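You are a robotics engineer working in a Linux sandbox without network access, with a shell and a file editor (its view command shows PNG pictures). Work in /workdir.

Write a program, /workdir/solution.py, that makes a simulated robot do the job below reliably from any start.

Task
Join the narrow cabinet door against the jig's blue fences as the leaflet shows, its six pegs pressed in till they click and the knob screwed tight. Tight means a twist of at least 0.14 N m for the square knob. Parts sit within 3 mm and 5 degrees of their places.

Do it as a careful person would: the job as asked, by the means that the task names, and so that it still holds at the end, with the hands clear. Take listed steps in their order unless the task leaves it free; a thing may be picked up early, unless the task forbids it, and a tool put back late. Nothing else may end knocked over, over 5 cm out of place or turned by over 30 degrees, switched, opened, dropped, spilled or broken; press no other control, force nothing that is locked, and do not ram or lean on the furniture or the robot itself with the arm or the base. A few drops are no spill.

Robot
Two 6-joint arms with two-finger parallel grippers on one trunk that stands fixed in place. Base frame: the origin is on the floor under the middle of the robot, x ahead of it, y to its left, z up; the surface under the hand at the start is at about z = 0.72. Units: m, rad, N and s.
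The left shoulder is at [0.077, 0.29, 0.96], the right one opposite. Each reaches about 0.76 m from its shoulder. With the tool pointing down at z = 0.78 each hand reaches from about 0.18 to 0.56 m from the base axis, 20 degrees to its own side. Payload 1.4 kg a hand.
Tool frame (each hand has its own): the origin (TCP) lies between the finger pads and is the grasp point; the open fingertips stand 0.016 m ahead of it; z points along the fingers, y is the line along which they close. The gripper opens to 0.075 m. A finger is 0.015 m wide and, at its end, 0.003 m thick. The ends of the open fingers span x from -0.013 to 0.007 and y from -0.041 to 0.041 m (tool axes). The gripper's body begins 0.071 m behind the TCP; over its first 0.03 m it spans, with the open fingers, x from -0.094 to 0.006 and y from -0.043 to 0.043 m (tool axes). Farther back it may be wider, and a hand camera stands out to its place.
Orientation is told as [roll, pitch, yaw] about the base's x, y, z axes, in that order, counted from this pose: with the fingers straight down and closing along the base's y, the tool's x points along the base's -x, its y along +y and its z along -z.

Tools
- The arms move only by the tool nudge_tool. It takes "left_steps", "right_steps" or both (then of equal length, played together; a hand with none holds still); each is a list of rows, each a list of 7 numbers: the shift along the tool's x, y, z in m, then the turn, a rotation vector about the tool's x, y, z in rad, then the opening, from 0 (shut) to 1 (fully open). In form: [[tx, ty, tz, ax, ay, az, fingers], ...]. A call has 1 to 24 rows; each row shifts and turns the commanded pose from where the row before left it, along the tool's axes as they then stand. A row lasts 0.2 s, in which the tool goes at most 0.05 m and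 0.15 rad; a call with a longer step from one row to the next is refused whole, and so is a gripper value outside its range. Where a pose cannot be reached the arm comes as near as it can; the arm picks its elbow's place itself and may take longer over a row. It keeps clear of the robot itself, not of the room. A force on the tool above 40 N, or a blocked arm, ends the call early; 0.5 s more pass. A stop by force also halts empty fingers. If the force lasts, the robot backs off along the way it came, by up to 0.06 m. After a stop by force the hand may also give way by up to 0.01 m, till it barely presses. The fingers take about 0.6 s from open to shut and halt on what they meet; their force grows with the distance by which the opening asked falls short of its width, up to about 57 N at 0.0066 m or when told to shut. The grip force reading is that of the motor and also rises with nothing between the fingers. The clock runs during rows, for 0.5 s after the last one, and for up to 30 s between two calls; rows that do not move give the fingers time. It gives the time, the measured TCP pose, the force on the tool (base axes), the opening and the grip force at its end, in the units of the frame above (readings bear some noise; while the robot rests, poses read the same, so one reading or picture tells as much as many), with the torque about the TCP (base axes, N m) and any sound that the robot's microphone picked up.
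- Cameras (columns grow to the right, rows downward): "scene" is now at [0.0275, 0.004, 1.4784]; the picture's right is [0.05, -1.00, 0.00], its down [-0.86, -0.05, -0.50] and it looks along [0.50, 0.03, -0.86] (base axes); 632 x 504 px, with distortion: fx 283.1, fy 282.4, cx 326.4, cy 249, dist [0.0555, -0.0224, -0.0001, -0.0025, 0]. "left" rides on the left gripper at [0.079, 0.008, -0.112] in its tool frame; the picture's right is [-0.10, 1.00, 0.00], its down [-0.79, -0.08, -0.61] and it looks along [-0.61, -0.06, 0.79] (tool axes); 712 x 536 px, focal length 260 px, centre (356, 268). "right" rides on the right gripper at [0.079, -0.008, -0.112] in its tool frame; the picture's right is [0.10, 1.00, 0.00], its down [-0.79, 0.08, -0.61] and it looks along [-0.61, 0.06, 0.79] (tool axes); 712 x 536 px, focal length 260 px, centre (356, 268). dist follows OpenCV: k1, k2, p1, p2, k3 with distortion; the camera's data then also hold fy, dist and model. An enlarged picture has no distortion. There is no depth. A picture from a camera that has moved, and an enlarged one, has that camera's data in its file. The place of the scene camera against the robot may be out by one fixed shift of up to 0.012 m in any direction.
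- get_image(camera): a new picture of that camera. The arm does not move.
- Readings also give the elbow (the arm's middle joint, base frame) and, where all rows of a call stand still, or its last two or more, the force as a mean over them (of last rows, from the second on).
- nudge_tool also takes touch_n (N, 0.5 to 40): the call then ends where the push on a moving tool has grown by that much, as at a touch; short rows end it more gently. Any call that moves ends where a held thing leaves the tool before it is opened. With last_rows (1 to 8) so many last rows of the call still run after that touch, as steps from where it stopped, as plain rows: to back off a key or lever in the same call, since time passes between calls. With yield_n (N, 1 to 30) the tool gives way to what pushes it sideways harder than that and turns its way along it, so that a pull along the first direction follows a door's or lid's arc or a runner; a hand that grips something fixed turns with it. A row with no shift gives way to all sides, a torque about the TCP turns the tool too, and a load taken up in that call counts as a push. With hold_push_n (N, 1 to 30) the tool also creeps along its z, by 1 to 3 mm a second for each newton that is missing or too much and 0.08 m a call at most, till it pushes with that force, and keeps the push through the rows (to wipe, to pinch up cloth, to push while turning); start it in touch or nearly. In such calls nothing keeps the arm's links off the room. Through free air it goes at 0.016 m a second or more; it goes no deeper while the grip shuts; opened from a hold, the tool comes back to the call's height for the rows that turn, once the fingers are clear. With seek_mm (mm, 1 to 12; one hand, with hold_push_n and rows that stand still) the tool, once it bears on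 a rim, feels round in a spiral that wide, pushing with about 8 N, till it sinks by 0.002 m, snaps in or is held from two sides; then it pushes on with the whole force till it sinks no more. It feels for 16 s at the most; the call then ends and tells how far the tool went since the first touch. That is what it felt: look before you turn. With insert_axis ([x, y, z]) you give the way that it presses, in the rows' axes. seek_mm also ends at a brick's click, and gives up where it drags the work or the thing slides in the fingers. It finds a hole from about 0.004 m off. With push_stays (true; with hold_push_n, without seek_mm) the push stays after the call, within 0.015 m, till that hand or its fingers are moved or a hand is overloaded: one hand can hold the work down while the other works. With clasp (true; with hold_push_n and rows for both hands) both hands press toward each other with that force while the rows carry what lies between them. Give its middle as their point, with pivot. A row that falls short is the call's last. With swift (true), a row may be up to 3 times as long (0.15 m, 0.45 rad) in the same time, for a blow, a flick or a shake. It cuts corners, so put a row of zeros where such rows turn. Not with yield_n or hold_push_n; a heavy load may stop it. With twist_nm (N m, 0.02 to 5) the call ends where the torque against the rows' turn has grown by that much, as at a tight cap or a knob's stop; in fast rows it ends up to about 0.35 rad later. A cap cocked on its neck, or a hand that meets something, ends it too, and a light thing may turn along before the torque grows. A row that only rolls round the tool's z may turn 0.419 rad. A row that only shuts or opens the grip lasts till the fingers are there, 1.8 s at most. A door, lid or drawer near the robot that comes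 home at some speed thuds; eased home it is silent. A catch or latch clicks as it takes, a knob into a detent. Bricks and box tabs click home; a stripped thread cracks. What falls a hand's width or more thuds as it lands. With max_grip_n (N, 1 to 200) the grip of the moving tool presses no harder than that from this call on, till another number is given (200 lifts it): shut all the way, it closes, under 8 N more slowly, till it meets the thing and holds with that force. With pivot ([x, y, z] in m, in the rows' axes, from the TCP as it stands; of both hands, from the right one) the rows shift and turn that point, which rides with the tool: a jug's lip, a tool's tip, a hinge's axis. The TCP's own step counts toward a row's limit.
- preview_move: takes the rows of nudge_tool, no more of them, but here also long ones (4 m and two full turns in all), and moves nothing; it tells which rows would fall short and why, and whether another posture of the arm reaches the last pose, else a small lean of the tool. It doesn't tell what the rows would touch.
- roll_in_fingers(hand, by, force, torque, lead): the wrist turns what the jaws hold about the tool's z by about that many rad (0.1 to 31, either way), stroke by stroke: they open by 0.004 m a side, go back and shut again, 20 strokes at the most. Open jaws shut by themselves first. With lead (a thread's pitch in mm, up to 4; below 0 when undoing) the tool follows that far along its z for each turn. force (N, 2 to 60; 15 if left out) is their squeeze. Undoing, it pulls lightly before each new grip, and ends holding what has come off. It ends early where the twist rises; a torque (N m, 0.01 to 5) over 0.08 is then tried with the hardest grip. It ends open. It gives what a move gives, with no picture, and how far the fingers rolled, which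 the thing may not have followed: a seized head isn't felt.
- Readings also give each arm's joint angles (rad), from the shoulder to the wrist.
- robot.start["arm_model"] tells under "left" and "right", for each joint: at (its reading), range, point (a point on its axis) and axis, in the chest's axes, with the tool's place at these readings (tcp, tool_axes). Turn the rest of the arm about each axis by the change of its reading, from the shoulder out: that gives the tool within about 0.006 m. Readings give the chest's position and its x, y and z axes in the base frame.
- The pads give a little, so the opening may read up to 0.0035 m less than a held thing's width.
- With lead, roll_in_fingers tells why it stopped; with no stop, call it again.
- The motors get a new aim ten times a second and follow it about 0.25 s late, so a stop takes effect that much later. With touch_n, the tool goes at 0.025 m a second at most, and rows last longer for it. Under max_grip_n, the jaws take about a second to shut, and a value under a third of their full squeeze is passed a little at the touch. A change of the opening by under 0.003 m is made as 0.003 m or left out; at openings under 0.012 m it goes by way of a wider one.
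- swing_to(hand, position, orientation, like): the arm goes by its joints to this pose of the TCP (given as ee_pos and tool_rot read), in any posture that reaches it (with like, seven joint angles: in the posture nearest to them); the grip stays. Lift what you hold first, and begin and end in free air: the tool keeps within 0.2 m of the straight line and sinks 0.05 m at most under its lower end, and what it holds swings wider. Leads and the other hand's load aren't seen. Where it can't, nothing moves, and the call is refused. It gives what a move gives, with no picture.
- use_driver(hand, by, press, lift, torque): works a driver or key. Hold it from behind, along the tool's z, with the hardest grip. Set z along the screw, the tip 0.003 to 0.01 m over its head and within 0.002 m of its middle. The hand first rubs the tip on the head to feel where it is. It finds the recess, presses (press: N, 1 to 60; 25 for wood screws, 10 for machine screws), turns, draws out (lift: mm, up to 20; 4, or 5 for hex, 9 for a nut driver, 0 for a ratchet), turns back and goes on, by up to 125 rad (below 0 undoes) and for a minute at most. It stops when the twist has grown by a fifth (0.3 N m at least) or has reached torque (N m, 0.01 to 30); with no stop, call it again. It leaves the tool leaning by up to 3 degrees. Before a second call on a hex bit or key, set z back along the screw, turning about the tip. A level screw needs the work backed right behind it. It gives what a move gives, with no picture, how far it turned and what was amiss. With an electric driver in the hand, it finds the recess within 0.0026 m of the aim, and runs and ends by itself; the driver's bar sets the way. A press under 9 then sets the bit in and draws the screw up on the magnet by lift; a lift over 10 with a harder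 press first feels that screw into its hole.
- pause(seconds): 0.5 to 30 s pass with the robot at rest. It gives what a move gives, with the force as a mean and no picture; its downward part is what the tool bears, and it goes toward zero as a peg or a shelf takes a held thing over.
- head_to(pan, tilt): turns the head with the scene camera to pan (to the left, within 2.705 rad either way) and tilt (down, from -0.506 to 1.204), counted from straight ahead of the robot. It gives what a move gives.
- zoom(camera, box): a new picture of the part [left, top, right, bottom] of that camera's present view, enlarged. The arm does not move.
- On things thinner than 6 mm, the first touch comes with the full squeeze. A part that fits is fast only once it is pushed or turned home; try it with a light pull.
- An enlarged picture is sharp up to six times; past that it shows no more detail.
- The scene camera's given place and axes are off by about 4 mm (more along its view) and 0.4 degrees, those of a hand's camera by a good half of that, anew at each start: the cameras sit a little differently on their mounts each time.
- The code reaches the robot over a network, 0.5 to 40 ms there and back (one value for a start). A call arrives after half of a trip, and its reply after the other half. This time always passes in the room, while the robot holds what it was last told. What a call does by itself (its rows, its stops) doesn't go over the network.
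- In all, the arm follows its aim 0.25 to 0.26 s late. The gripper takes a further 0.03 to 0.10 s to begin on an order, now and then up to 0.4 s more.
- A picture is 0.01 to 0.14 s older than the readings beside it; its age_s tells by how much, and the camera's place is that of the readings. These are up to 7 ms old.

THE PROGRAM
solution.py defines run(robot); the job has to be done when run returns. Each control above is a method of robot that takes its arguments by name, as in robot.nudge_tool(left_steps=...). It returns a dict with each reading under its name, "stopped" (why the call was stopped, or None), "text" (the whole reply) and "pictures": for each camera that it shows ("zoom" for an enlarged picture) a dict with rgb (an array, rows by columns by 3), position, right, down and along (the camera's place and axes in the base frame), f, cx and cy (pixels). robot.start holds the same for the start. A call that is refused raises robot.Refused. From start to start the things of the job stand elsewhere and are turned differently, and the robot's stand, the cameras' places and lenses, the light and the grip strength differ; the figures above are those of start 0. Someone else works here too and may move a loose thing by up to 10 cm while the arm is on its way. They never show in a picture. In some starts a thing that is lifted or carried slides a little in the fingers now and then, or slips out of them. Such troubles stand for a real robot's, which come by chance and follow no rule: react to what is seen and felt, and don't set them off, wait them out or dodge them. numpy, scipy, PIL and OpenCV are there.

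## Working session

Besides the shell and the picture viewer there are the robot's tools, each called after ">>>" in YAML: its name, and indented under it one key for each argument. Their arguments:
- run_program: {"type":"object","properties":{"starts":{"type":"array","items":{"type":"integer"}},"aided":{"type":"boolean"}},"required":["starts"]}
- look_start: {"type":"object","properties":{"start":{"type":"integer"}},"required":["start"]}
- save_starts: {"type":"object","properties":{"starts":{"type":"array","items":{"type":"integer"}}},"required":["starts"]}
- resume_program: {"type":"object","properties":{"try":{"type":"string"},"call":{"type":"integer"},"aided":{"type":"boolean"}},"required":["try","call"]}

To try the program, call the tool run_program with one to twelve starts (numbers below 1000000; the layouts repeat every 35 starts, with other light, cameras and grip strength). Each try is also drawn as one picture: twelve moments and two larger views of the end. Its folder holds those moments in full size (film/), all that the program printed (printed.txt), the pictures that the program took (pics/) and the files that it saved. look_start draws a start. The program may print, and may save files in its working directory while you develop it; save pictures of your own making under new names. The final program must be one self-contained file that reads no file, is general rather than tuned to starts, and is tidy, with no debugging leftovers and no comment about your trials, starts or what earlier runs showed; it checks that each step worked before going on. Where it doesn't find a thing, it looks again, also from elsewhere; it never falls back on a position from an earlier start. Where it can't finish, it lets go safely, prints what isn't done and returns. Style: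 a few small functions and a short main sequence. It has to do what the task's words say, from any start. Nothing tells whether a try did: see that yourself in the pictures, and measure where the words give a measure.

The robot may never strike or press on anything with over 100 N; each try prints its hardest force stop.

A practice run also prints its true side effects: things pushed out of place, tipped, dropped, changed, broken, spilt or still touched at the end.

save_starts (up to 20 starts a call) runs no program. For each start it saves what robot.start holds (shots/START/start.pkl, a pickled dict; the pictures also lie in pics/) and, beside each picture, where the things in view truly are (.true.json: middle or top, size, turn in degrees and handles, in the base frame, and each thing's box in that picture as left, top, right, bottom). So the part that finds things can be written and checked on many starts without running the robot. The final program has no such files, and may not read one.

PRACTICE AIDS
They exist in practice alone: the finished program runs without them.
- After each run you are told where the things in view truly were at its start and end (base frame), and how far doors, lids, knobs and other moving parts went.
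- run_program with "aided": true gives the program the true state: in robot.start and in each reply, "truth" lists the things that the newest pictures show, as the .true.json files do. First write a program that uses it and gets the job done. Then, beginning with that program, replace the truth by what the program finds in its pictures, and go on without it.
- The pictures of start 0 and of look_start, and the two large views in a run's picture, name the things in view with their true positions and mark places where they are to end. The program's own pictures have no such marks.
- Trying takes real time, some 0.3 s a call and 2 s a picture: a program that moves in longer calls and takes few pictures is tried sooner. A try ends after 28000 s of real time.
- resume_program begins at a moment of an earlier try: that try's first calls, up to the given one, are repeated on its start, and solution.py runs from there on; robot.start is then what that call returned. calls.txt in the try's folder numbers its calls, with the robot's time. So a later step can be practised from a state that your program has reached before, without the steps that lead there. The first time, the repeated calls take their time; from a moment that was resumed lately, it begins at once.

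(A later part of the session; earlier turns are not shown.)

```bash
cd /workdir && cat src/60_carry.py
```

```text
# ---------------------------------------------------------------- picking up and putting down

HOVER = 0.035
SQUEEZE = 35
RESTS = {"peg": [on_side(0.007)], "knob": [np.eye(4), on_side(0.015)]}
TILTS = np.r_[-40, -37, -33, -28, -20:41:10, 45, 50, 54] * DEG
Grip = namedtuple("Grip", "hold width opening cost")


@functools.cache
def pinch(tilt, depth):
    """A point of the pad near its tip and this high above its lowest corner, from the tool's origin."""
    axes = tool_axes(0, tilt)
    corners = np.array([(x, 0, z) for x, z in TIP_SIDES]) @ axes.T / 1000
    level = corners[:, 2].min() + depth
    back, front = sorted((a + (b - a) * (level - a[2]) / (b[2] - a[2]) for a, b in zip(corners, np.roll(corners, 1, 0))
                          if (a[2] < level) != (b[2] < level)), key=lambda end: end @ axes[:, 2])
    return front + (back - front) * min(0.5, 0.007 / norm(back - front))


def hand_at(point, across, tilt, depth):
    """The hand with its pads at the point, closing along the line across, and tilted about that line."""
    ahead = np.cross(across, UP) / norm(across[:2])
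    axes = np.c_[ahead, across, np.cross(ahead, across)]
    return pose(point - axes @ pinch(tilt, depth), axes @ tool_axes(0, tilt))


def level_line(yaw):
    return np.array([np.cos(yaw), np.sin(yaw), 0])


def on_head(thing):
    return thing.kind == "peg" and thing.pose[2, 2] < -0.93


def peg_spots(peg):
    """Where the fingers may meet a peg: point, the line along which they close, its width, the pads' depth, a cost.

    Standing pegs are taken first, while holes within the same arm's reach are left.
    """
    if abs(peg.pose[2, 2]) > 0.93:
        return [(peg.place + 0.001 * UP, level_line(k * 15 * DEG), 0.014, 0.004, -4 * peg.pose[2, 2]) for k in range(24)]
    lines = [level_line(np.arctan2(peg.pose[0, 2], -peg.pose[1, 2]) + k * 15 * DEG) for k in range(24)]
    spots = [(apply(peg.pose, (0, 0, 0.0036)), lines[k], 0.014, 0.0056, 0) for k in (0, 12)]
    if abs(peg.pose[2, 2]) < 0.25:
        spots += [(apply(peg.pose, (0, 0, -0.006)), lines[k], 0.022, 0.0056, 12) for k in (6, 18)]
        spots += [(peg.place, lines[k], 0.018, 0.0056, 15 + abs(wrap(k, 12))) for k in range(24) if 0 < abs(wrap(k, 12)) < 5]
    if peg.place[2] > DOOR_TOP - 0.003:
        spots += [(peg.place, lines[k], 0.014, depth, 22 - 2500 * depth) for k in (0, 12) for depth in (0.0045, 0.003, 0.0015, 0.0005)]
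    return spots


def part_spots(part):
    """The same for the other things; one that does not lie flat may also be taken with less of the pads."""
    spots = {"stile": [((0, y, 0.01), 0, 0.042, 0.007, abs(y) * 40) for y in (0, -0.025, 0.025, -0.06, 0.06)],
             "panel": [((0, y, 0.01), 0, 0.058, 0.0075, abs(y) * 30) for y in (0, -0.02, 0.02)],
             "rail": [((0, 0, 0.01), 90, 0.04, 0.007, 0), ((0, 0, 0.0165), 0, 0.046, 0.003, 7)],
             "knob": [((0, 0, 0.021), yaw, 0.03, 0.007, 0) for yaw in (0, 90)]}[part.kind.split()[-1]]
    skews = (0,) if part.kind in ("stile", "panel") else (0, -15, 15, -30, 30)
    return [(apply(part.pose, point), part.pose[:3, :3] @ level_line((yaw + flip + skew) * DEG), width + abs(skew) / 2000,
             depth - less, cost + (skew != 0) * 15 + abs(skew) / 5 + 1000 * less)
            for point, yaw, width, depth, cost in spots for flip in (0, 180) for skew in skews
            for less in ((0,) if lies_flat(part.pose) or depth < 0.005 else (0, 0.004))]


def grips_of(thing):
    back, (spots, play) = inverse(thing.pose), (peg_spots, 0.007) if thing.kind == "peg" else (part_spots, 0.011)
    tilts = TILTS[np.abs(TILTS - 0.1) > 0.4] if on_head(thing) else TILTS
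    return [Grip(back @ hand_at(point, across, tilt, depth), width, width + play, cost + (tilt - 0.3) ** 2 / 2)
            for point, across, width, depth, cost in spots(thing) if abs(across[2]) < 0.7 for tilt in tilts]


def strain(bench, arm, tools, opening, ignore):
    """A cost for having the hand at each of these poses: endless out of reach or in collision."""
    costs = np.full(len(tools), np.inf)
    wrists = apply(tools, [(-0.044, 0, -0.19)])[:, 0]
    some = np.flatnonzero((norm(wrists - arm.pivots[0]) < 0.64) & (tools[:, 2, 2] < -0.4) & (tools[:, 2, 0] < 0.67))
    if len(some):
        q, miss = arm.solve(tools[some])
        some, q = some[miss < 3e-4], q[miss < 3e-4]
    if len(some):
        above, miss = arm.solve(shifted(tools[some], (HOVER + 0.01) * UP), q, 6)
        some, q, above = some[miss < 3e-4], q[miss < 3e-4], above[miss < 3e-4]
    if len(some):
        slack = np.minimum(q - arm.limits[0], arm.limits[1] - q)
        wide = [clearance(shifted(tools[some], lift * UP), *hand_points(opening), bench.furniture) - 0.003 for lift in (0, 0.045)]
        wide += [plate_gaps(arm, q), plate_gaps(arm, above)]
        gaps = np.minimum(bench.room(tools[some], opening, ignore), np.min(wide, 0) / 6)
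        costs[some] = np.where(gaps > 0, 4 * np.exp(-slack / 0.12).sum(1) + 12 * np.exp(-gaps.clip(0) / 0.001), np.inf)
    return costs


def strains(bench, arm, thing, grips, places):
    """The strain of each grip (rows) with the thing at each place (columns)."""
    costs = np.full((len(grips), len(places)), np.inf)
    for opening in {grip.opening for grip in grips}:
        rows = [k for k, grip in enumerate(grips) if grip.opening == opening]
        tools = places[None] @ np.array([grips[k].hold for k in rows])[:, None]
        costs[rows] = strain(bench, arm, tools.reshape(-1, 4, 4), opening, [thing]).reshape(len(rows), -1)
    return costs


def squared(kind, hold):
    """The hold once the shut fingers have turned the thing square to them; a peg's is then told from above."""
    across = np.arctan2(hold[1, 1], hold[0, 1])
    if kind != "peg":
        return flat(0, 0, 0, -wrap(across, np.pi / 2)) @ hold
    hold = flat(0, 0, 0, np.pi / 2 - across) @ hold
    return hold if hold[0, 2] < 0 else flat(0, 0, 0, np.pi) @ hold


def leaning(kind, hold):
    """A peg that this hold can't lay flat is let go leaning, and topples: that pose, told from the lying one."""
    if kind != "peg":
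        return np.eye(4)
    leans = pose(axes=turn(np.outer((0, 15, -15, 30, -28, 45, 55), (0, DEG, 0))))
    tools = on_side(0.0) @ leans @ hold
    lean = leans[((tools[:, 2, 2] < -0.55) & (tools[:, 2, 0] < 0.65)).argmax()]
    return shifted(lean, (-0.007 - apply(lean, SHAPES["peg"].skin)[:, 0].min(), 0, 0))


class Route:
    """Ways to bring a thing of some kind to one of the goals, if need be by putting it down and taking it anew."""

    def __init__(self, bench, kind, goals, goal_costs=0.0):
        self.bench, self.kind, self.goals = bench, kind, np.array(goals)
        self.goal_costs = goal_costs + bench.whim * RANDOM.random(len(goals))

    def to_goals(self, arm, thing, grips):
        costs = np.full((len(grips), len(self.goals)), np.inf)
        exact = [k for k, grip in enumerate(grips) if grip.cost < 10]
        costs[exact] = strains(self.bench, arm, thing, [grips[k] for k in exact], self.goals)
        others = [other for other in self.bench.loose if other is not thing and other.kind != "holder"]
        return costs + np.where(clearance(self.goals, thing.shape.skin, 0.0, others) > 0, self.goal_costs, np.inf)

    def stops(self, thing):
        """Free places on the table and on the jig's board, and for each what it costs to go on from there."""
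        options = [self.stops_at(thing, rest) for rest in RESTS.get(self.kind, [np.eye(4)])]
        return [np.concatenate(column) for column in zip(*options)]

    def stops_at(self, thing, rest):
        bench = self.bench
        spots = [(x, y, TABLE) for x in np.arange(max(bench.front + 0.02, 0.25), bench.jig.place[0] - 0.03, 0.04)
                 for y in np.arange(-0.2, min(0.21, bench.left - 0.08), 0.05)]
        places = np.array([flat(*spot, yaw) @ rest for spot in spots for yaw in np.arange(12) * 30 * DEG])
        places = places[clearance(places, thing.shape.skin, 0.0, bench.things_but(thing) + bench.furniture) > 0.018]
        if self.kind not in ("peg", "stile"):
            more = np.array([bench.jig.pose @ flat(-0.115, y, BOARD - TABLE, yaw) @ rest
                             for y in np.arange(-0.32, -0.07, 0.04) for yaw in np.arange(12) * 30 * DEG])
            places = np.vstack([places, more[clearance(more, thing.shape.skin, 0.0, bench.things_but(thing, bench.jig)) > 0.012]])
        if not len(places):
            raise Trouble("there is no room to put anything down")
        grips, onward = grips_of(Thing(self.kind, flat(0, 0, TABLE) @ rest)), np.full(len(places), np.inf)
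        for arm in bench.arms:
            costs = self.to_goals(arm, thing, grips).min(1) + [grip.cost for grip in grips]
            best = [k for k in np.argsort(costs)[:8] if costs[k] < np.inf]
            if best:
                there = strains(bench, arm, thing, [grips[k] for k in best], places) + costs[best, None]
                onward = np.minimum(onward, there.min(0))
        return places, np.minimum(onward, 100 + 50 * norm(places[:, :2, 3] - (0.33, 0)))

    def first_grip(self):
        """The arm, thing and grip that begin the easiest way."""
        options = []
        for thing, arm in itertools.product(self.bench.loose, self.bench.arms):
            if thing.kind == self.kind:
                grips = grips_of(thing)
                costs = strains(self.bench, arm, thing, grips, thing.pose[None])[:, 0] + [grip.cost for grip in grips]
                costs += self.bench.whim * RANDOM.random(len(costs))
                best = [k for k in np.argsort(costs)[:40] if costs[k] < np.inf]
                grips = [self.as_held(grips[k]) for k in best], [grips[k] for k in best]
                if best:
                    options.append((arm, thing, *grips, costs[best], self.to_goals(arm, thing, grips[0]).min(1)))
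        if not options:
            return None
        if min((costs + onward).min() for *_, costs, onward in options) > 18:
            places, onward = self.stops(options[0][1])
            places, onward = places[np.argsort(onward)[:120]], np.sort(onward)[:120]
            for arm, thing, held, _, _, direct in options:
                laid = [grip._replace(hold=leaning(self.kind, grip.hold) @ grip.hold) for grip in held[:12]]
                by_stop = (strains(self.bench, arm, thing, laid, places) + onward).min(1) + 10
                direct[:12] = np.minimum(direct[:12], by_stop)
        arm, thing, _, grips, costs, onward = min(options, key=lambda o: (o[4] + o[5].clip(max=999)).min())
        debug("plan", self.kind, arm.side, (costs + onward.clip(max=999)).min(), costs[(costs + onward.clip(max=999)).argmin()])
        return arm, thing, grips[(costs + onward.clip(max=999)).argmin()]

    def as_held(self, grip):
        if self.kind == "peg" and grip.cost >= 10:
            return grip
        return grip._replace(hold=squared(self.kind, grip.hold), cost=0)

    def fetch(self):
        """Gives the arm that then holds such a thing, and the goal that it reaches best."""
        for _ in range(10):
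            thing = self.bench.any(self.kind)
            first = self.first_grip()
            if first is None:
                draw_out(self.bench, thing)
            if first is None or not pick(self.bench, *first):
                continue
            arm, thing, grip = first
            held = [self.as_held(grip)._replace(hold=arm.hold)]
            costs = self.to_goals(arm, thing, held)[0]
            if costs.min() < 18:
                return arm, self.goals[costs.argmin()]
            places, onward = self.stops(thing)
            places = places @ leaning(self.kind, arm.hold)
            onward = onward + strains(self.bench, arm, thing, held, places)[0]
            if costs.min() < onward.min() + 10:
                return arm, self.goals[costs.argmin()]
            put_down(self.bench, arm, places[onward.argmin()] if onward.min() < np.inf else arm.origin)
        raise Trouble(f"the {self.kind} could not be brought into reach")


def fingertip_at(point, axes):
    """The hand with the lowest edge of its shut fingers at the point."""
    spots = np.vstack([FINGER_POINTS, FINGER_POINTS * (1, -1, 1)]) @ axes.T
    return pose(point - spots[spots[:, 2] < spots[:, 2].min() + 0.0003].mean(0), axes)


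def fingertip_along(bench, thing, point, way):
    """The arm and its easiest poses for drawing a fingertip from the point along the way, perhaps straightening up."""
    angles = np.array([(yaw, tilt, roll, rise) for yaw in range(-90, 91, 15) for tilt in np.arange(-37.5, 61, 7.5)
                       for roll, rise in [(0, 21), (0, -14), *((roll, 0) for roll in range(-90, 91, 30))]]) * DEG
    tools = np.array([[fingertip_at(point + share * way, tool_axes(yaw, tilt + share * rise, roll)) for share in (0, 0.5, 1)]
                      for yaw, tilt, roll, rise in angles])

    def costs_for(arm):
        costs = strain(bench, arm, tools[:, 0], 0.0, [])
        costs[costs < np.inf] += strain(bench, arm, tools[costs < np.inf, 1:].reshape(-1, 4, 4), 0.0, [thing]).reshape(-1, 2).sum(1)
        return costs / 3 + np.abs(angles) @ (0, 2, 2, 8) + 2 * (arm is not bench.active)

    arm, best = bench.easiest(costs_for)
    return arm, tools[best]


def ways_out(bench, thing):
    """Shifts that would bring the thing to where a grip reaches it; the best first."""
    ways = np.vstack([ring(radius, 0, corners=12)[1:] for radius in (0.012, 0.03, 0.05, 0.07, 0.09)][thing.kind != "peg":])
    starts = np.array([flat(*thing.place, np.arctan2(y, x)) @ on_side(0.002) if on_head(thing) else thing.pose for x, y, _ in ways])
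    others = bench.things_but(thing) + bench.furniture
    grips = [grip for grip in grips_of(Thing(thing.kind, starts[0])) if grip.cost < 17]
    free = np.all([clearance(shifted(starts, share * ways), thing.shape.skin, 0.0, others) > share * (0.25 * norm(ways)).clip(max=0.01)
                   for share in (0.3, 0.6, 1)], 0)
    costs = np.min([strains(bench, arm, thing, grips, shifted(starts, ways)) for arm in bench.arms], 0)
    costs = (costs + [[grip.cost / 2] for grip in grips]).min(0)
    costs = np.where(free, costs + (150 if thing.kind == "peg" else 20) * norm(ways) + bench.whim * RANDOM.random(len(ways)), np.inf)
    return [ways[k] for k in np.argsort(costs)[:4] if costs[k] < np.inf]


def touches(thing, ways):
    """How a fingertip may move the thing: where it starts, its way, and how hard it presses down; the surest first.

    It pushes a part from behind or drags it by its top, rolls a lying peg, and topples one that is on its head.
    """
    top = apply(thing.pose, thing.shape.skin)[:, 2].max() - 0.012 * (thing.kind == "knob rail")
    options = {"peg": [("top", -0.003)], "knob": [("top", -0.006)]}.get(thing.kind, [("side", 0.005), ("side", 0.012), ("top", -0.012), ("top", 0.012)])
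    for (face, gap), way in itertools.product([("side", 0.012)] if on_head(thing) else options, ways):
        along = way / norm(way)
        if face == "top":
            yield np.r_[thing.place[:2], top + 0.003] + gap * along, *((0.014 * along, 4) if thing.kind == "peg" else (way, 9))
        else:
            line = np.r_[thing.place[:2], top - (0.005 if on_head(thing) else 0.01)] - np.outer(np.arange(0, 0.2, 0.001), along)
            edge = line[(thing.shape.distance(apply(inverse(thing.pose), line)) > 0).argmax()]
            yield edge - gap * along, (0.016 * along if on_head(thing) else way) + gap * along, 0


def draw_out(bench, thing):
    """Moves a thing that no grip reaches with a fingertip, and looks where it has got to."""
    for point, way, push in touches(thing, ways_out(bench, thing)):
        with contextlib.suppress(Trouble):
            arm, tools = fingertip_along(bench, thing, point, way)
            break
    else:
        raise Trouble(f"the {thing.kind} can't be taken")
    planned, arm.opening, bench.focus = thing.pose, 0.0, thing
    bench.travel(arm, in_sight(bench, arm, thing, shifted(tools[0], HOVER * UP)))
    find_again(bench, arm, thing)
    if norm(thing.place - planned[:3, 3]) > 0.008 or abs(thing.pose[2, 2] - planned[2, 2]) > 0.5:
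        return
    lower(arm, shifted(tools[0], thing.place - planned[:3, 3]), force=4, tolerance=0.0007, beyond=0.008 * (push > 0))
    tools = shifted(tools, -arm.miss(tools[0]))
    if push:
        arm.drag(tools[1:], push)
    else:
        arm.move(*tools[1:], pace=0.15, touch_n=12)
    debug("drawn", arm.side, thing.kind, push, way * 1000, round(np.arccos(-tools[0][2, 2]) / DEG), arm.miss(tools[-1]) * 1000, arm.force)
    thing.pose = shifted(thing.pose, (way - arm.miss(tools[-1])) * (0.6, 0.6, 0))
    arm.rise(HOVER)
    if thing.kind == "peg":
        find_again(bench, arm, thing)
    else:
        bench.survey()


def lower(arm, target, point=(0, 0, 0), force=8, tolerance=0.001, beyond=0.0):
    """Straight down till a point that rides on the tool is where the target has it; the last of the way slowly."""
    if not arm.move(shifted(target, 0.007 * UP), pace=0.3, touch_n=16):
        raise Trouble("the hand met something on its way down")
    arm.creep(apply(target, point) - beyond * UP, point, force, tolerance)


def pick(bench, arm, thing, grip):
    """Takes the thing and lifts it; tells False if a close look shows that it lies otherwise than planned."""
    planned = hover(bench, arm, thing, grip)
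    find_again(bench, arm, thing)
    change = twist_to(planned, thing.pose @ grip.hold)
    if norm(change[:3]) > 0.008 or norm(change[3:]) > 0.25:
        return False
    close_on(bench, arm, thing, grip)
    arm.origin = arm.pose @ inverse(arm.hold)
    arm.rise(0.018)
    check_hold(arm)
    return True


def hover(bench, arm, thing, grip):
    """Brings the open hand over the grip, high enough for its camera to see the thing."""
    arm.opening, bench.focus = min(0.075, grip.opening + 0.016 * (thing.kind == "peg")), thing
    bench.travel(arm, in_sight(bench, arm, thing, shifted(thing.pose @ grip.hold, (HOVER + 0.01) * UP)))
    return thing.pose @ grip.hold


def in_sight(bench, arm, thing, tool):
    """The tool's pose, raised if need be till nothing is between its camera and the thing."""
    for lift in np.arange(0, 0.1, 0.015):
        eye, middle = (tool @ arm.mount)[:3, 3] + lift * UP, thing.place + (0.001 if thing.kind == "peg" else 0.015) * UP
        if not hidden(middle[None], eye, bench.things_but(thing))[0]:
            return shifted(tool, lift * UP)
    return tool


def close_on(bench, arm, thing, grip):
    target = thing.pose @ grip.hold
    gaps = [bench.room(target[None], grip.opening + extra, [thing])[0] for extra in (0, 0.005, 0.01)]
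    arm.opening = min(0.075, grip.opening + 0.005 * (np.array(gaps[1:]) > min(gaps[0], 0.002) - 1e-4).sum())
    arm.move(shifted(target, 0.025 * (UP - target[2, 1] * target[:3, 1])))
    if thing.kind == "peg":
        lower(arm, shifted(target, 0.008 * UP))
        bench.look(arm, thing, sliding(0.001, 0.05 * (abs(thing.pose[2, 2]) < 0.93)), apply(thing.pose, thing.shape.points))
        target = thing.pose @ grip.hold
        arm.creep(target[:3, 3], force=4.5)
    else:
        lower(arm, target)
    debug("grasp", arm, thing, target)
    if norm(arm.miss(target)) > 0.004:
        raise Trouble(f"the fingers don't get round the {thing.kind}")
    if arm.force[2] > 4.5:
        arm.ease()
    arm.grip(0.0, max_grip_n=SQUEEZE)
    arm.held, arm.hold, arm.origin = thing, inverse(thing.pose) @ arm.pose, None
    if thing.kind != "peg" or grip.cost < 10:
        arm.hold = squared(thing.kind, arm.hold)
    if thing.kind != "peg":
        thing.pose = arm.pose @ inverse(arm.hold)
    arm.hold = arm.hold @ pose((0, inverse(arm.hold)[1, 3] - inverse(grip.hold)[1, 3], 0))


def find_again(bench, arm, thing, doubt=0.003):
    if thing.kind == "peg":
        return find_peg_again(bench, arm, thing)
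    root = sliding(doubt, 0.8 * doubt / thing.shape.radius) if lies_flat(thing.pose) else tumbling(thing, 0.7 * doubt)
    if bench.look(arm, thing, root) < 0.5:
        raise Trouble(f"the {thing.kind} is not where it was")


def find_peg_again(bench, arm, peg):
    bench.look(arm)
    view = Overview(bench.picture, arm.pose @ arm.mount, gripper_things(arm.pose, arm.width))
    seen = view.peg_near(peg.place, [thing for thing in bench.things if thing is not peg])
    debug("peg", view, peg, seen)
    if seen.match < 0.5:
        raise Trouble("the peg is not where it was")
    if seen.pose[2, 2] * peg.pose[2, 2] > 0.93:
        seen.pose = pose(seen.place, peg.pose[:3, :3])
    peg.pose = seen.pose


def check_hold(arm):
    """Sees how the thing sits in the fingers, and whether it has slid down. A peg is too small to show its distance."""
    if arm.width < 0.003:
        arm.lose()
    thing = Thing(arm.held.kind, inverse(arm.hold))
    picture = arm.picture(apply(arm.pose @ thing.pose, thing.shape.points), 0.008)
    fingers, down = gripper_things(np.eye(4), arm.width), np.r_[-arm.pose[2, :3], 0, 0, 0]
    loose = min(0.03, 0.001 / thing.shape.radius)
    root = spread(0.001, 0.0005, 0.001, 0.4 * loose, max(0.025, loose), max(0.015, 0.5 * loose))
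    if thing.kind == "peg":
        sight = (thing.place - arm.mount[:3, 3]) / norm(thing.place - arm.mount[:3, 3])
        root[:3] -= 0.9 * np.outer(sight, sight @ root[:3])
    scales = np.array([1, 2, 2, 3, 3, 4, 6])
    fits = [Fit([picture], np.eye(4), arm.mount, FIXED, [(thing, np.c_[root * scale, down * 0.001 * (scale - 1)])],
                fingers).search().refine() for scale in scales]
    fit = fits[np.argmax([fit.matches[0] for fit in fits] - 0.01 * scales - (0.12 if thing.kind == "peg" else 0.03) * (scales > 1))]
    debug("hold", fit, arm, thing)
    if fit.matches[0] > 0.55:
        arm.hold = inverse(fit.poses()[1])


def put_down(bench, arm, goal):
    thing = arm.held
    bench.travel(arm, shifted(goal @ arm.hold, (HOVER - 0.01) * UP))
    check_hold(arm)
    bench.look(arm)
    target, middle = goal @ arm.hold, inverse(arm.hold)[:3, 3]
    lower(arm, target, middle, 3, beyond=0.005)
    debug("put", arm, thing, goal)
    thing.pose = shifted(goal, -arm.miss(target, middle) * (1, 1, 0))
    let_go(arm)


def let_go(arm):
    arm.grip(arm.width + 0.008)
    arm.held = arm.origin = None
    arm.rise(HOVER)
```

```bash
cd /workdir && cat src/70_frame.py src/80_pegs.py src/85_knob.py src/89_work.py src/90_main.py
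```

```text
# ---------------------------------------------------------------- joining the frame

Slot = namedtuple("Slot", "kind x y yaw short aside")
SLOTS = [Slot("stile", -0.021, -0.165, 0, np.arange(0.016, 0.12, 0.02), 0.004),
         Slot("rail", -0.065, -0.02, 0, (0.028, 0.04, 0.055), 0.011),
         Slot("panel", -0.065, -0.0925, 0, (0.019, 0.03, 0.045), 0.004),
         Slot("rail", -0.065, -0.165, 0, (0.028, 0.04, 0.055), 0.011),
         Slot("panel", -0.065, -0.2375, 0, (0.019, 0.03, 0.045), 0.004),
         Slot("knob rail", -0.065, -0.31, 0, (0.028, 0.04, 0.055), 0.011),
         Slot("stile", -0.109, -0.165, np.pi, (0.028, 0.04), 0.004)]
Face = namedtuple("Face", "reach floor top opening")
FRONTS = {"stile": Face(0.021, 0.005, 0.019, 0.07), "panel": Face(0.029, 0.003, 0.0113, 0.05),
          "rail": Face(0.0452, 0.003, 0.0114, 0.011)}
SIDES = {"stile": Face(0.165, 0.009, 0.019, 0.013), "panel": Face(0.052, 0.004, 0.0127, 0.013),
         "rail": Face(0.02, 0.009, 0.019, 0.013)}
DOOR_PLAY = sliding(0.002, 0.008)


def home_of(bench, slot):
    return bench.jig.pose @ flat(slot.x, slot.y, BOARD - TABLE, slot.yaw)


def offset(bench, part, slot):
    """How far the part lies beyond and to the left of its place, and by how much it is turned."""
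    x, y, _ = apply(inverse(bench.jig.pose), part.place)
    return x - slot.x, y - slot.y, wrap(heading(part.pose) - heading(bench.jig.pose), np.pi)


def touching(face, way, tilt):
    """The hand's pose, from the middle of a part's foot, with the fingers on the face that is pushed this way."""
    axes = tool_axes(0, tilt)
    fingers = hand_points(face.opening)[0][:2 * len(FINGER_POINTS)] @ axes.T
    floor = fingers[:, 2].min() - face.floor
    low = fingers[fingers[:, 2] < floor + face.top]
    contact = low[low @ way > (low @ way).max() - 0.0008].mean(0)
    return pose(-face.reach * way - (contact[0], contact[1], floor), axes)


def come_beside(bench, part, way, travel, aside=0.0):
    """Lowers the fingers next to the part, so far to the left of its middle. Gives the arm, and its pose when it touches."""
    face, along = (FRONTS if way[0] else SIDES)[part.kind.split()[-1]], bench.jig.pose[:3, :3] @ way
    holds = np.array([touching(face, np.array(way), tilt * DEG) for tilt in (22, 28, 10, 34, 0, 40, -12, 48)])
    askew, across = wrap(heading(part.pose) - heading(bench.jig.pose), np.pi), aside * np.cross(UP, along)
    tools = shifted(pose(part.place + across, bench.jig.pose[:3, :3]) @ holds, np.cross(askew * UP, across - face.reach * along))
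    arm, best = bench.easiest(lambda arm: strain(bench, arm, shifted(tools, -0.005 * along), face.opening, [])
                              + strain(bench, arm, shifted(tools, (travel + 0.004) * along), face.opening, bench.things)
                              + 0.7 * np.arange(len(holds)))
    touch, planned, arm.opening = tools[best], part.pose, face.opening
    bench.travel(arm, shifted(touch, 0.025 * UP - 0.005 * along))
    find_again(bench, arm, part, 0.0005)
    part.pose = planned
    lower(arm, shifted(touch, -0.005 * along))
    debug("beside", arm.side, round(np.arcsin(-touch[2, 0]) / DEG), arm.miss(touch) * -1000)
    return arm, touch


def push(bench, part, way, travel, more, aside=0.0):
    """Pushes the part this far towards a fence; aiming further by some more gives the force."""
    along = bench.jig.pose[:3, :3] @ way
    arm, touch = come_beside(bench, part, way, travel, aside)
    for share in np.linspace(0, 1, int(travel / 0.03) + 2)[1:]:
        arm.move(shifted(touch, (share * travel - 0.004) * along), pace=0.12, touch_n=18)
    arm.shift(arm.miss(shifted(touch, (travel + more) * along)), touch_n=16)
    debug("pushed", arm, twist_to(shifted(touch, travel * along), arm.pose))
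    part.pose = shifted(part.pose, along * np.clip(-arm.miss(touch) @ along, 0, travel) / (2 if aside else 1))
    back = shifted(arm.pose, -0.006 * along)
    arm.move(back, shifted(back, HOVER * UP - 0.01 * along))


def push_forward(bench, part, slot, more):
    """Pushes the part towards the back fence; a stile that is nearly home, at the end that lags."""
    beyond, _, askew = offset(bench, part, slot)
    aside = 0.1 * np.sign(askew) if part.kind == "stile" and abs(askew) > 0.003 and -beyond < 0.003 + 0.165 * abs(askew) else 0.0
    push(bench, part, (1, 0, 0), max(0.0, aside * askew - beyond), more, aside)


def nudge_aside(bench, part, way):
    """The opening fingers shift the part this far to the left."""
    arm, _ = come_beside(bench, part, (0, np.sign(way), 0), 0.0)
    planned = part.pose
    find_again(bench, arm, part, 0.0005)
    gap = clearance(arm.pose[None], *hand_points(arm.width), [part])[0]
    debug("nudge", part.kind, arm.side, way * 1000, gap * 1000)
    narrow = arm.opening
    arm.grip(arm.width + 2 * (gap + abs(way)))
    arm.grip(narrow)
    part.pose = shifted(planned, way * bench.jig.pose[:3, 1])
    arm.rise(0.025)


def gap_behind(bench, part, slot):
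    """How far the part's worse end is from where it belongs, towards the back fence."""
    beyond, _, askew = offset(bench, part, slot)
    return abs(askew) * SIDES[part.kind.split()[-1]].reach - beyond


def slide_home(bench, part, slot):
    """First sideways into line, then forward into the groove, till the head camera shows it in its place."""
    guided = slot.kind.endswith("rail") or slot.yaw
    for count in range(10):
        bench.inspect(part, sliding(0.004, 0.003 / part.shape.radius))
        beyond, left, askew = offset(bench, part, slot)
        debug("offset", part.kind, beyond * 1000, left * 1000, askew / DEG)
        allowed = min(0.0008 + 0.00025 * count, 0.002)
        if beyond < -0.01 and not (-0.0022 if guided else -0.008) < left < 0.002:
            nudge_aside(bench, part, -left + 0.0005)
        elif gap_behind(bench, part, slot) > allowed + 0.0004:
            push_forward(bench, part, slot, min(0.0035 + 0.0015 * count, 0.009))
        elif left < -allowed and not guided:
            nudge_aside(bench, part, -left + 0.0015)
        else:
            return
    raise Trouble(f"the {part.kind} does not go home")


def square_up(bench):
    """Brings the closed frame back against the fences: forward by its front stile, sideways by the stile that lags."""
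    bench.play, stiles = DOOR_PLAY, [(bench.joined[k], SLOTS[k]) for k in (0, len(SLOTS) - 1)]
    for count in range(10):
        bench.inspect(stiles[1][0], sliding(0.002, 0.008))
        lefts = [offset(bench, *stile)[1] for stile in stiles]
        debug("offset", "door", gap_behind(bench, *stiles[1]) * 1000, np.multiply(lefts, 1000), offset(bench, *stiles[1])[2] / DEG)
        allowed, more = min(0.0012 + 0.0002 * count, 0.0022), min(0.006 + 0.002 * count, 0.014)
        if gap_behind(bench, *stiles[1]) > allowed:
            push_forward(bench, *stiles[1], more)
        elif min(lefts) < -allowed:
            push(bench, stiles[np.argmin(lefts)][0], (0, 1, 0), -min(lefts), more + 0.002)
        else:
            return
    raise Trouble("the door does not stay at the fences")


def lined_up(bench, slot):
    """The part that already lies on the board in front of this slot, if any."""
    for part in bench.loose:
        beyond, left, askew = offset(bench, part, slot)
        facing = slot.kind != "stile" or np.cos(heading(part.pose) - heading(home_of(bench, slot))) > 0
        if part.kind == slot.kind and facing and lies_flat(part.pose) and abs(part.place[2] - BOARD) < 0.003 and abs(askew) < 0.1:
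            if -slot.short[-1] - 0.01 < beyond < 0.003 and -0.015 < left < 0.004:
                return part
    return None


def join(bench, slot):
    home, part = home_of(bench, slot), lined_up(bench, slot)
    if part is None:
        flips = (0,) if slot.kind == "stile" else (0, np.pi)
        goals = [shifted(home, bench.jig.pose[:3, :3] @ (-short, -slot.aside, 0)) @ flat(0, 0, 0, flip)
                 for short in slot.short for flip in flips]
        arm, goal = Route(bench, slot.kind, goals, 20 * np.repeat(slot.short, len(flips))).fetch()
        part = arm.held
        put_down(bench, arm, goal)
    slide_home(bench, part, slot)
    bench.loose.remove(part)
    bench.joined.append(part)

# ---------------------------------------------------------------- the pegs

HOLES = [(x, y) for y in (-0.31, -0.165, -0.02) for x in (-0.03, -0.1)]
PEG_TIP = np.array([0, 0, -0.017])


def bring_over(bench, arm, goal, part, spot, tip):
    """Brings the held thing's tip to just above a spot of the part. Gives the spot, and the tip in the tool's frame."""
    above = pose(apply(part.pose, spot) + 0.005 * UP - tip, goal[:3, :3])
    bench.travel(arm, shifted(above @ arm.hold, 0.018 * UP))
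    bench.look(arm, part, sliding(0.001, 0.003))
    check_hold(arm)
    point = apply(inverse(arm.hold), tip)
    lower(arm, pose(apply(part.pose, spot) + 0.005 * UP - tip, goal[:3, :3]) @ arm.hold, point)
    if not bench.look(arm, part, sliding(0.0007, 0.002), apply(part.pose, spot) + np.outer((0, 0.015), UP)):
        raise Trouble(f"the {part.kind} is not where it was")
    return apply(part.pose, spot), point


def fit_in(bench, kind, part, spot, tip, depth, force):
    """Fetches a thing and lets its tip down past the spot; where it bears on the rim, it tries again close by."""
    goals = [flat(*apply(part.pose, spot) - tip - (depth + 0.002) * UP, k * 15 * DEG) for k in range(24)]
    arm, goal = Route(bench, kind, goals).fetch()
    for aside in (0, 0.002, -0.002, 0, 0.0038, -0.0038):
        rim, point = bring_over(bench, arm, goal, part, spot, tip)
        aim = rim + aside * np.cross(UP, arm.pose[:3, 1])
        if aside:
            arm.creep(aim + 0.003 * UP, point, force)
        arm.creep(aim - depth * UP, point, force)
        debug("depth", kind, round(np.arcsin(-arm.pose[2, 0]) / DEG), aside, (rim - arm.bearing(point)) * 1000, arm.force)
        if rim[2] - arm.bearing(point)[2] > 0.003:
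            arm.origin = None
            return arm
        arm.ease()
    raise Trouble(f"the {kind} does not go into its place")


def hover_over(bench, peg, stile, mouth):
    """Brings a hand over the peg in this hole, to where it sees its height. Gives the arm and the grip."""
    seated = pose(apply(stile.pose, mouth) + 0.005 * UP)
    grips = [grip for grip in grips_of(Thing("peg", seated)) if -0.1 < -grip.hold[2, 0] < 0.72]
    arm, best = bench.easiest(lambda arm: strains(bench, arm, peg, grips, seated[None])[:, 0] + [grip.cost for grip in grips])
    peg.pose = shifted(seated, 0.004 * UP)
    hover(bench, arm, peg, grips[best])
    return arm, grips[best]


def peg_height(bench, arm, peg, stile, mouth):
    """How far the head of the peg in this hole stands off the stile."""
    for guess, lean, enough in ((0.001, 0.01, 0.62), (0.005, 0.05, 0.62), (0.008, 0.08, 0.62), (0.0, 0.01, 0.5)):
        peg.pose = pose(apply(stile.pose, mouth) + (0.005 + guess) * UP)
        root = spread(0.0004 + 0.012 * lean, 0.0004 + 0.012 * lean, 0.0025, lean, lean, 0)
        if bench.look(arm, peg, root, apply(peg.pose, peg.shape.points)) > enough:
            debug("proud", (peg.place[2] - 0.005 - DOOR_TOP) * 1000, np.arccos(peg.pose[2, 2]) / DEG)
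            return peg.place[2] - 0.005 - DOOR_TOP
    raise Trouble("the peg is not in its hole")


def press(arm, stile, mouth, force):
    """Presses the held peg down its hole and lets go. Tells whether it clicked."""
    arm.grip(0.0, max_grip_n=200)
    clicked = arm.creep(apply(stile.pose, mouth) - 0.03 * UP, apply(inverse(arm.hold), PEG_TIP), force)
    debug("clicked", clicked, arm.force)
    arm.ease()
    let_go(arm)
    return clicked


def set_peg(bench, hole):
    """Presses a peg into the hole till it clicks. A hand that lies far over only starts it, and takes it anew."""
    square_up(bench)
    place = apply(bench.jig.pose, (*hole, DOOR_TOP - TABLE))
    stile, mouth = min(((part, mouth) for part in bench.joined for mouth in part.shape.holes),
                       key=lambda pair: norm(apply(pair[0].pose, pair[1]) - place))
    peg = next((peg for peg in bench.loose if norm(peg.place - place - 0.007 * UP) < 0.008 and peg.pose[2, 2] > 0.9), None)
    clicked = False
    if peg is None:
        arm = fit_in(bench, "peg", stile, mouth, PEG_TIP, 0.006, 7)
        peg = arm.held
        clicked = press(arm, stile, mouth, 31 if -0.25 < -arm.pose[2, 0] < 0.68 else 10)
    for count in range(4):
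        arm, grip = hover_over(bench, peg, stile, mouth)
        if peg_height(bench, arm, peg, stile, mouth) < (0.0013 if clicked else 0.0005 * count - 0.001 * (count == 0)):
            bench.loose.remove(peg)
            bench.joined.append(peg)
            return
        peg.pose = pose(peg.place)
        close_on(bench, arm, peg, grip)
        clicked = press(arm, stile, mouth, 31) or clicked
    raise Trouble("the peg does not go home")

# ---------------------------------------------------------------- the knob

STUD_FOOT, STUD_TOP = np.array([0, 0, 0.019]), np.array([0, 0, 0.031])
STEP = 15 * DEG
SEATING, FIRM = 0.12, 0.3


def about(place, angle):
    """A clockwise turn about the upright through this place."""
    return flat(*place, -angle) @ pose(-place)


def sweep(bench, arm, knob, tool):
    """Through how many steps the hand can turn the knob from this pose on, and at what strain."""
    costs = strain(bench, arm, np.array([about(knob.place, k * STEP) @ tool for k in range(13)]), 0.055, [knob])
    count = int(np.argmax(np.r_[costs, np.inf] > 7)) - 1
    return count, costs[:count + 1].mean() if count > 0 else np.inf


def best_stroke(bench, knob):
    """The arm, grip and number of steps of the longest easy turn."""
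    grips = [grip._replace(opening=0.055) for grip in grips_of(knob) if grip.cost < 10 and grip.hold[2, 0] <= 1e-6]
    options = [(arm, grip, *sweep(bench, arm, knob, knob.pose @ grip.hold)) for arm in bench.arms for grip in grips]
    return max(options, key=lambda o: min(o[2], 7) + 0.2 * o[2] - 0.3 * o[3] + 3 * o[1].hold[2, 0] + (o[0] is bench.active))[:3]


def knob_height(bench, arm, knob, rail):
    """How far the knob's foot stands off the door."""
    knob.pose = flat(*rail.place[:2], knob.place[2], heading(knob.pose))
    if bench.look(arm, knob, spread(0.002, 0.002, 0.002, 0.01, 0.01, 0.1), apply(knob.pose, knob.shape.points)) < 0.45:
        raise Trouble("the knob is not on its stud")
    return knob.place[2] - DOOR_TOP


def set_knob(bench, rail):
    """Fetches the knob and lets it down over the stud."""
    arm = fit_in(bench, "knob", rail, STUD_TOP, np.zeros(3), 0.012, 4)
    knob = arm.held
    knob.pose = flat(*apply(rail.pose, STUD_FOOT) + 0.0045 * UP, heading(arm.pose @ inverse(arm.hold)))
    arm.ease()
    let_go(arm)
    return knob


def stroke(bench, knob, rail, firm):
    """Takes the knob and turns it once, keeping the door at the fences. Tells whether the twist stopped it."""
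    arm, grip, steps = best_stroke(bench, knob)
    if steps < 1:
        raise Trouble("no hand can turn the knob")
    hover(bench, arm, knob, grip)
    knob_height(bench, arm, knob, rail)
    close_on(bench, arm, knob, grip)
    angle, pace, twist = (min(20 * DEG, steps * STEP), 0.13, FIRM) if firm else (steps * STEP, 0.4, SEATING)
    start, back = arm.pose, (home_of(bench, SLOTS[5])[:3, 3] - rail.place + (0.001 * firm, 0, 0)).clip(-0.005, 0.005) * (1, 1, 0)
    arm.move(*[shifted(about(knob.place, share * angle) @ start, share * back) for share in np.linspace(0, 1, 9)[1:]],
             pace=pace, twist_nm=twist)
    resisted = "torque" in arm.stopped
    knob.pose = about(knob.place, heading(start) - heading(arm.pose)) @ knob.pose
    debug("turned", arm.side, firm, round(wrap(heading(start) - heading(arm.pose)) / DEG), "z", (knob.place[2] - DOOR_TOP) * 1000, back * 1000, resisted)
    let_go(arm)
    return resisted


def screw_knob(bench):
    """Runs the knob down its stud; once it seats, slow strokes tighten it."""
    square_up(bench)
    rail = bench.joined[5]
    knob = next((thing for thing in bench.loose if thing.kind == "knob" and thing.pose[2, 2] > 0.95
                 and norm(thing.place - apply(rail.pose, STUD_FOOT)) < 0.009), None) or set_knob(bench, rail)
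    careful = 0
    for _ in range(70):
        resisted = stroke(bench, knob, rail, careful > 0)
        if resisted and careful and knob_height(bench, bench.active, knob, rail) < 0.0015:
            bench.loose.remove(knob)
            bench.joined.append(knob)
            return
        careful = 2 if resisted else max(0, careful - 1)
    raise Trouble("the knob does not get tight")

# ---------------------------------------------------------------- the job

STEPS = [slot.kind for slot in SLOTS] + ["peg"] * len(HOLES) + ["knob"]


def empty_hands(bench):
    """Puts back what a hand still holds, or else lets it down where it is."""
    for arm in bench.arms:
        if arm.held and arm.origin is not None:
            with contextlib.suppress(Trouble, bench.robot.Refused):
                put_down(bench, arm, arm.origin)
        if arm.held and arm.origin is not None:
            arm.follow(arm.solve(straight(arm.pose, shifted(arm.pose, (TABLE - arm.pose[2, 3]) * UP)), arm.q)[0], 0.1, touch_n=6)
        if arm.held:
            let_go(arm)


def go_on(bench):
    """Joins the next part in the leaflet's order."""
    done = len(bench.joined)
    if done < len(SLOTS):
        join(bench, SLOTS[done])
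    elif done < len(SLOTS) + len(HOLES):
        set_peg(bench, HOLES[done - len(SLOTS)])
    else:
        screw_knob(bench)


def attempt(bench, step):
    """Does a step; after a mishap it looks at the table anew and tries again, less bound to the easiest way."""
    for count in range(12):
        try:
            if count:
                empty_hands(bench)
                bench.survey(by_head=count % 3 > 0)
            bench.whim = 2.0 * np.clip(count - 1, 0, 6)
            return step(bench)
        except (Trouble, bench.robot.Refused, ValueError, IndexError) as trouble:
            debug("trouble")
            reason = trouble
    raise Trouble(reason)


def calibrate(bench):
    for arm in bench.arms:
        bench.calibrate(arm)


def withdraw(bench):
    """Leaves both hands empty and away from the table."""
    for step in (empty_hands, lambda _: bench.use(None)):
        with contextlib.suppress(Trouble, bench.robot.Refused):
            step(bench)


def run(robot):
    try:
        bench = Bench(robot)
    except (Trouble, robot.Refused) as trouble:
        print(f"Nothing is done: {trouble}.")
        return
    try:
        attempt(bench, calibrate)
        while len(bench.joined) < len(STEPS):
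            attempt(bench, go_on)
        attempt(bench, square_up)
    except Trouble as trouble:
        print(f"Stopped, because {trouble}. Not done:", ", ".join(STEPS[len(bench.joined):]) or "the last check against the fences")
    withdraw(bench)
```

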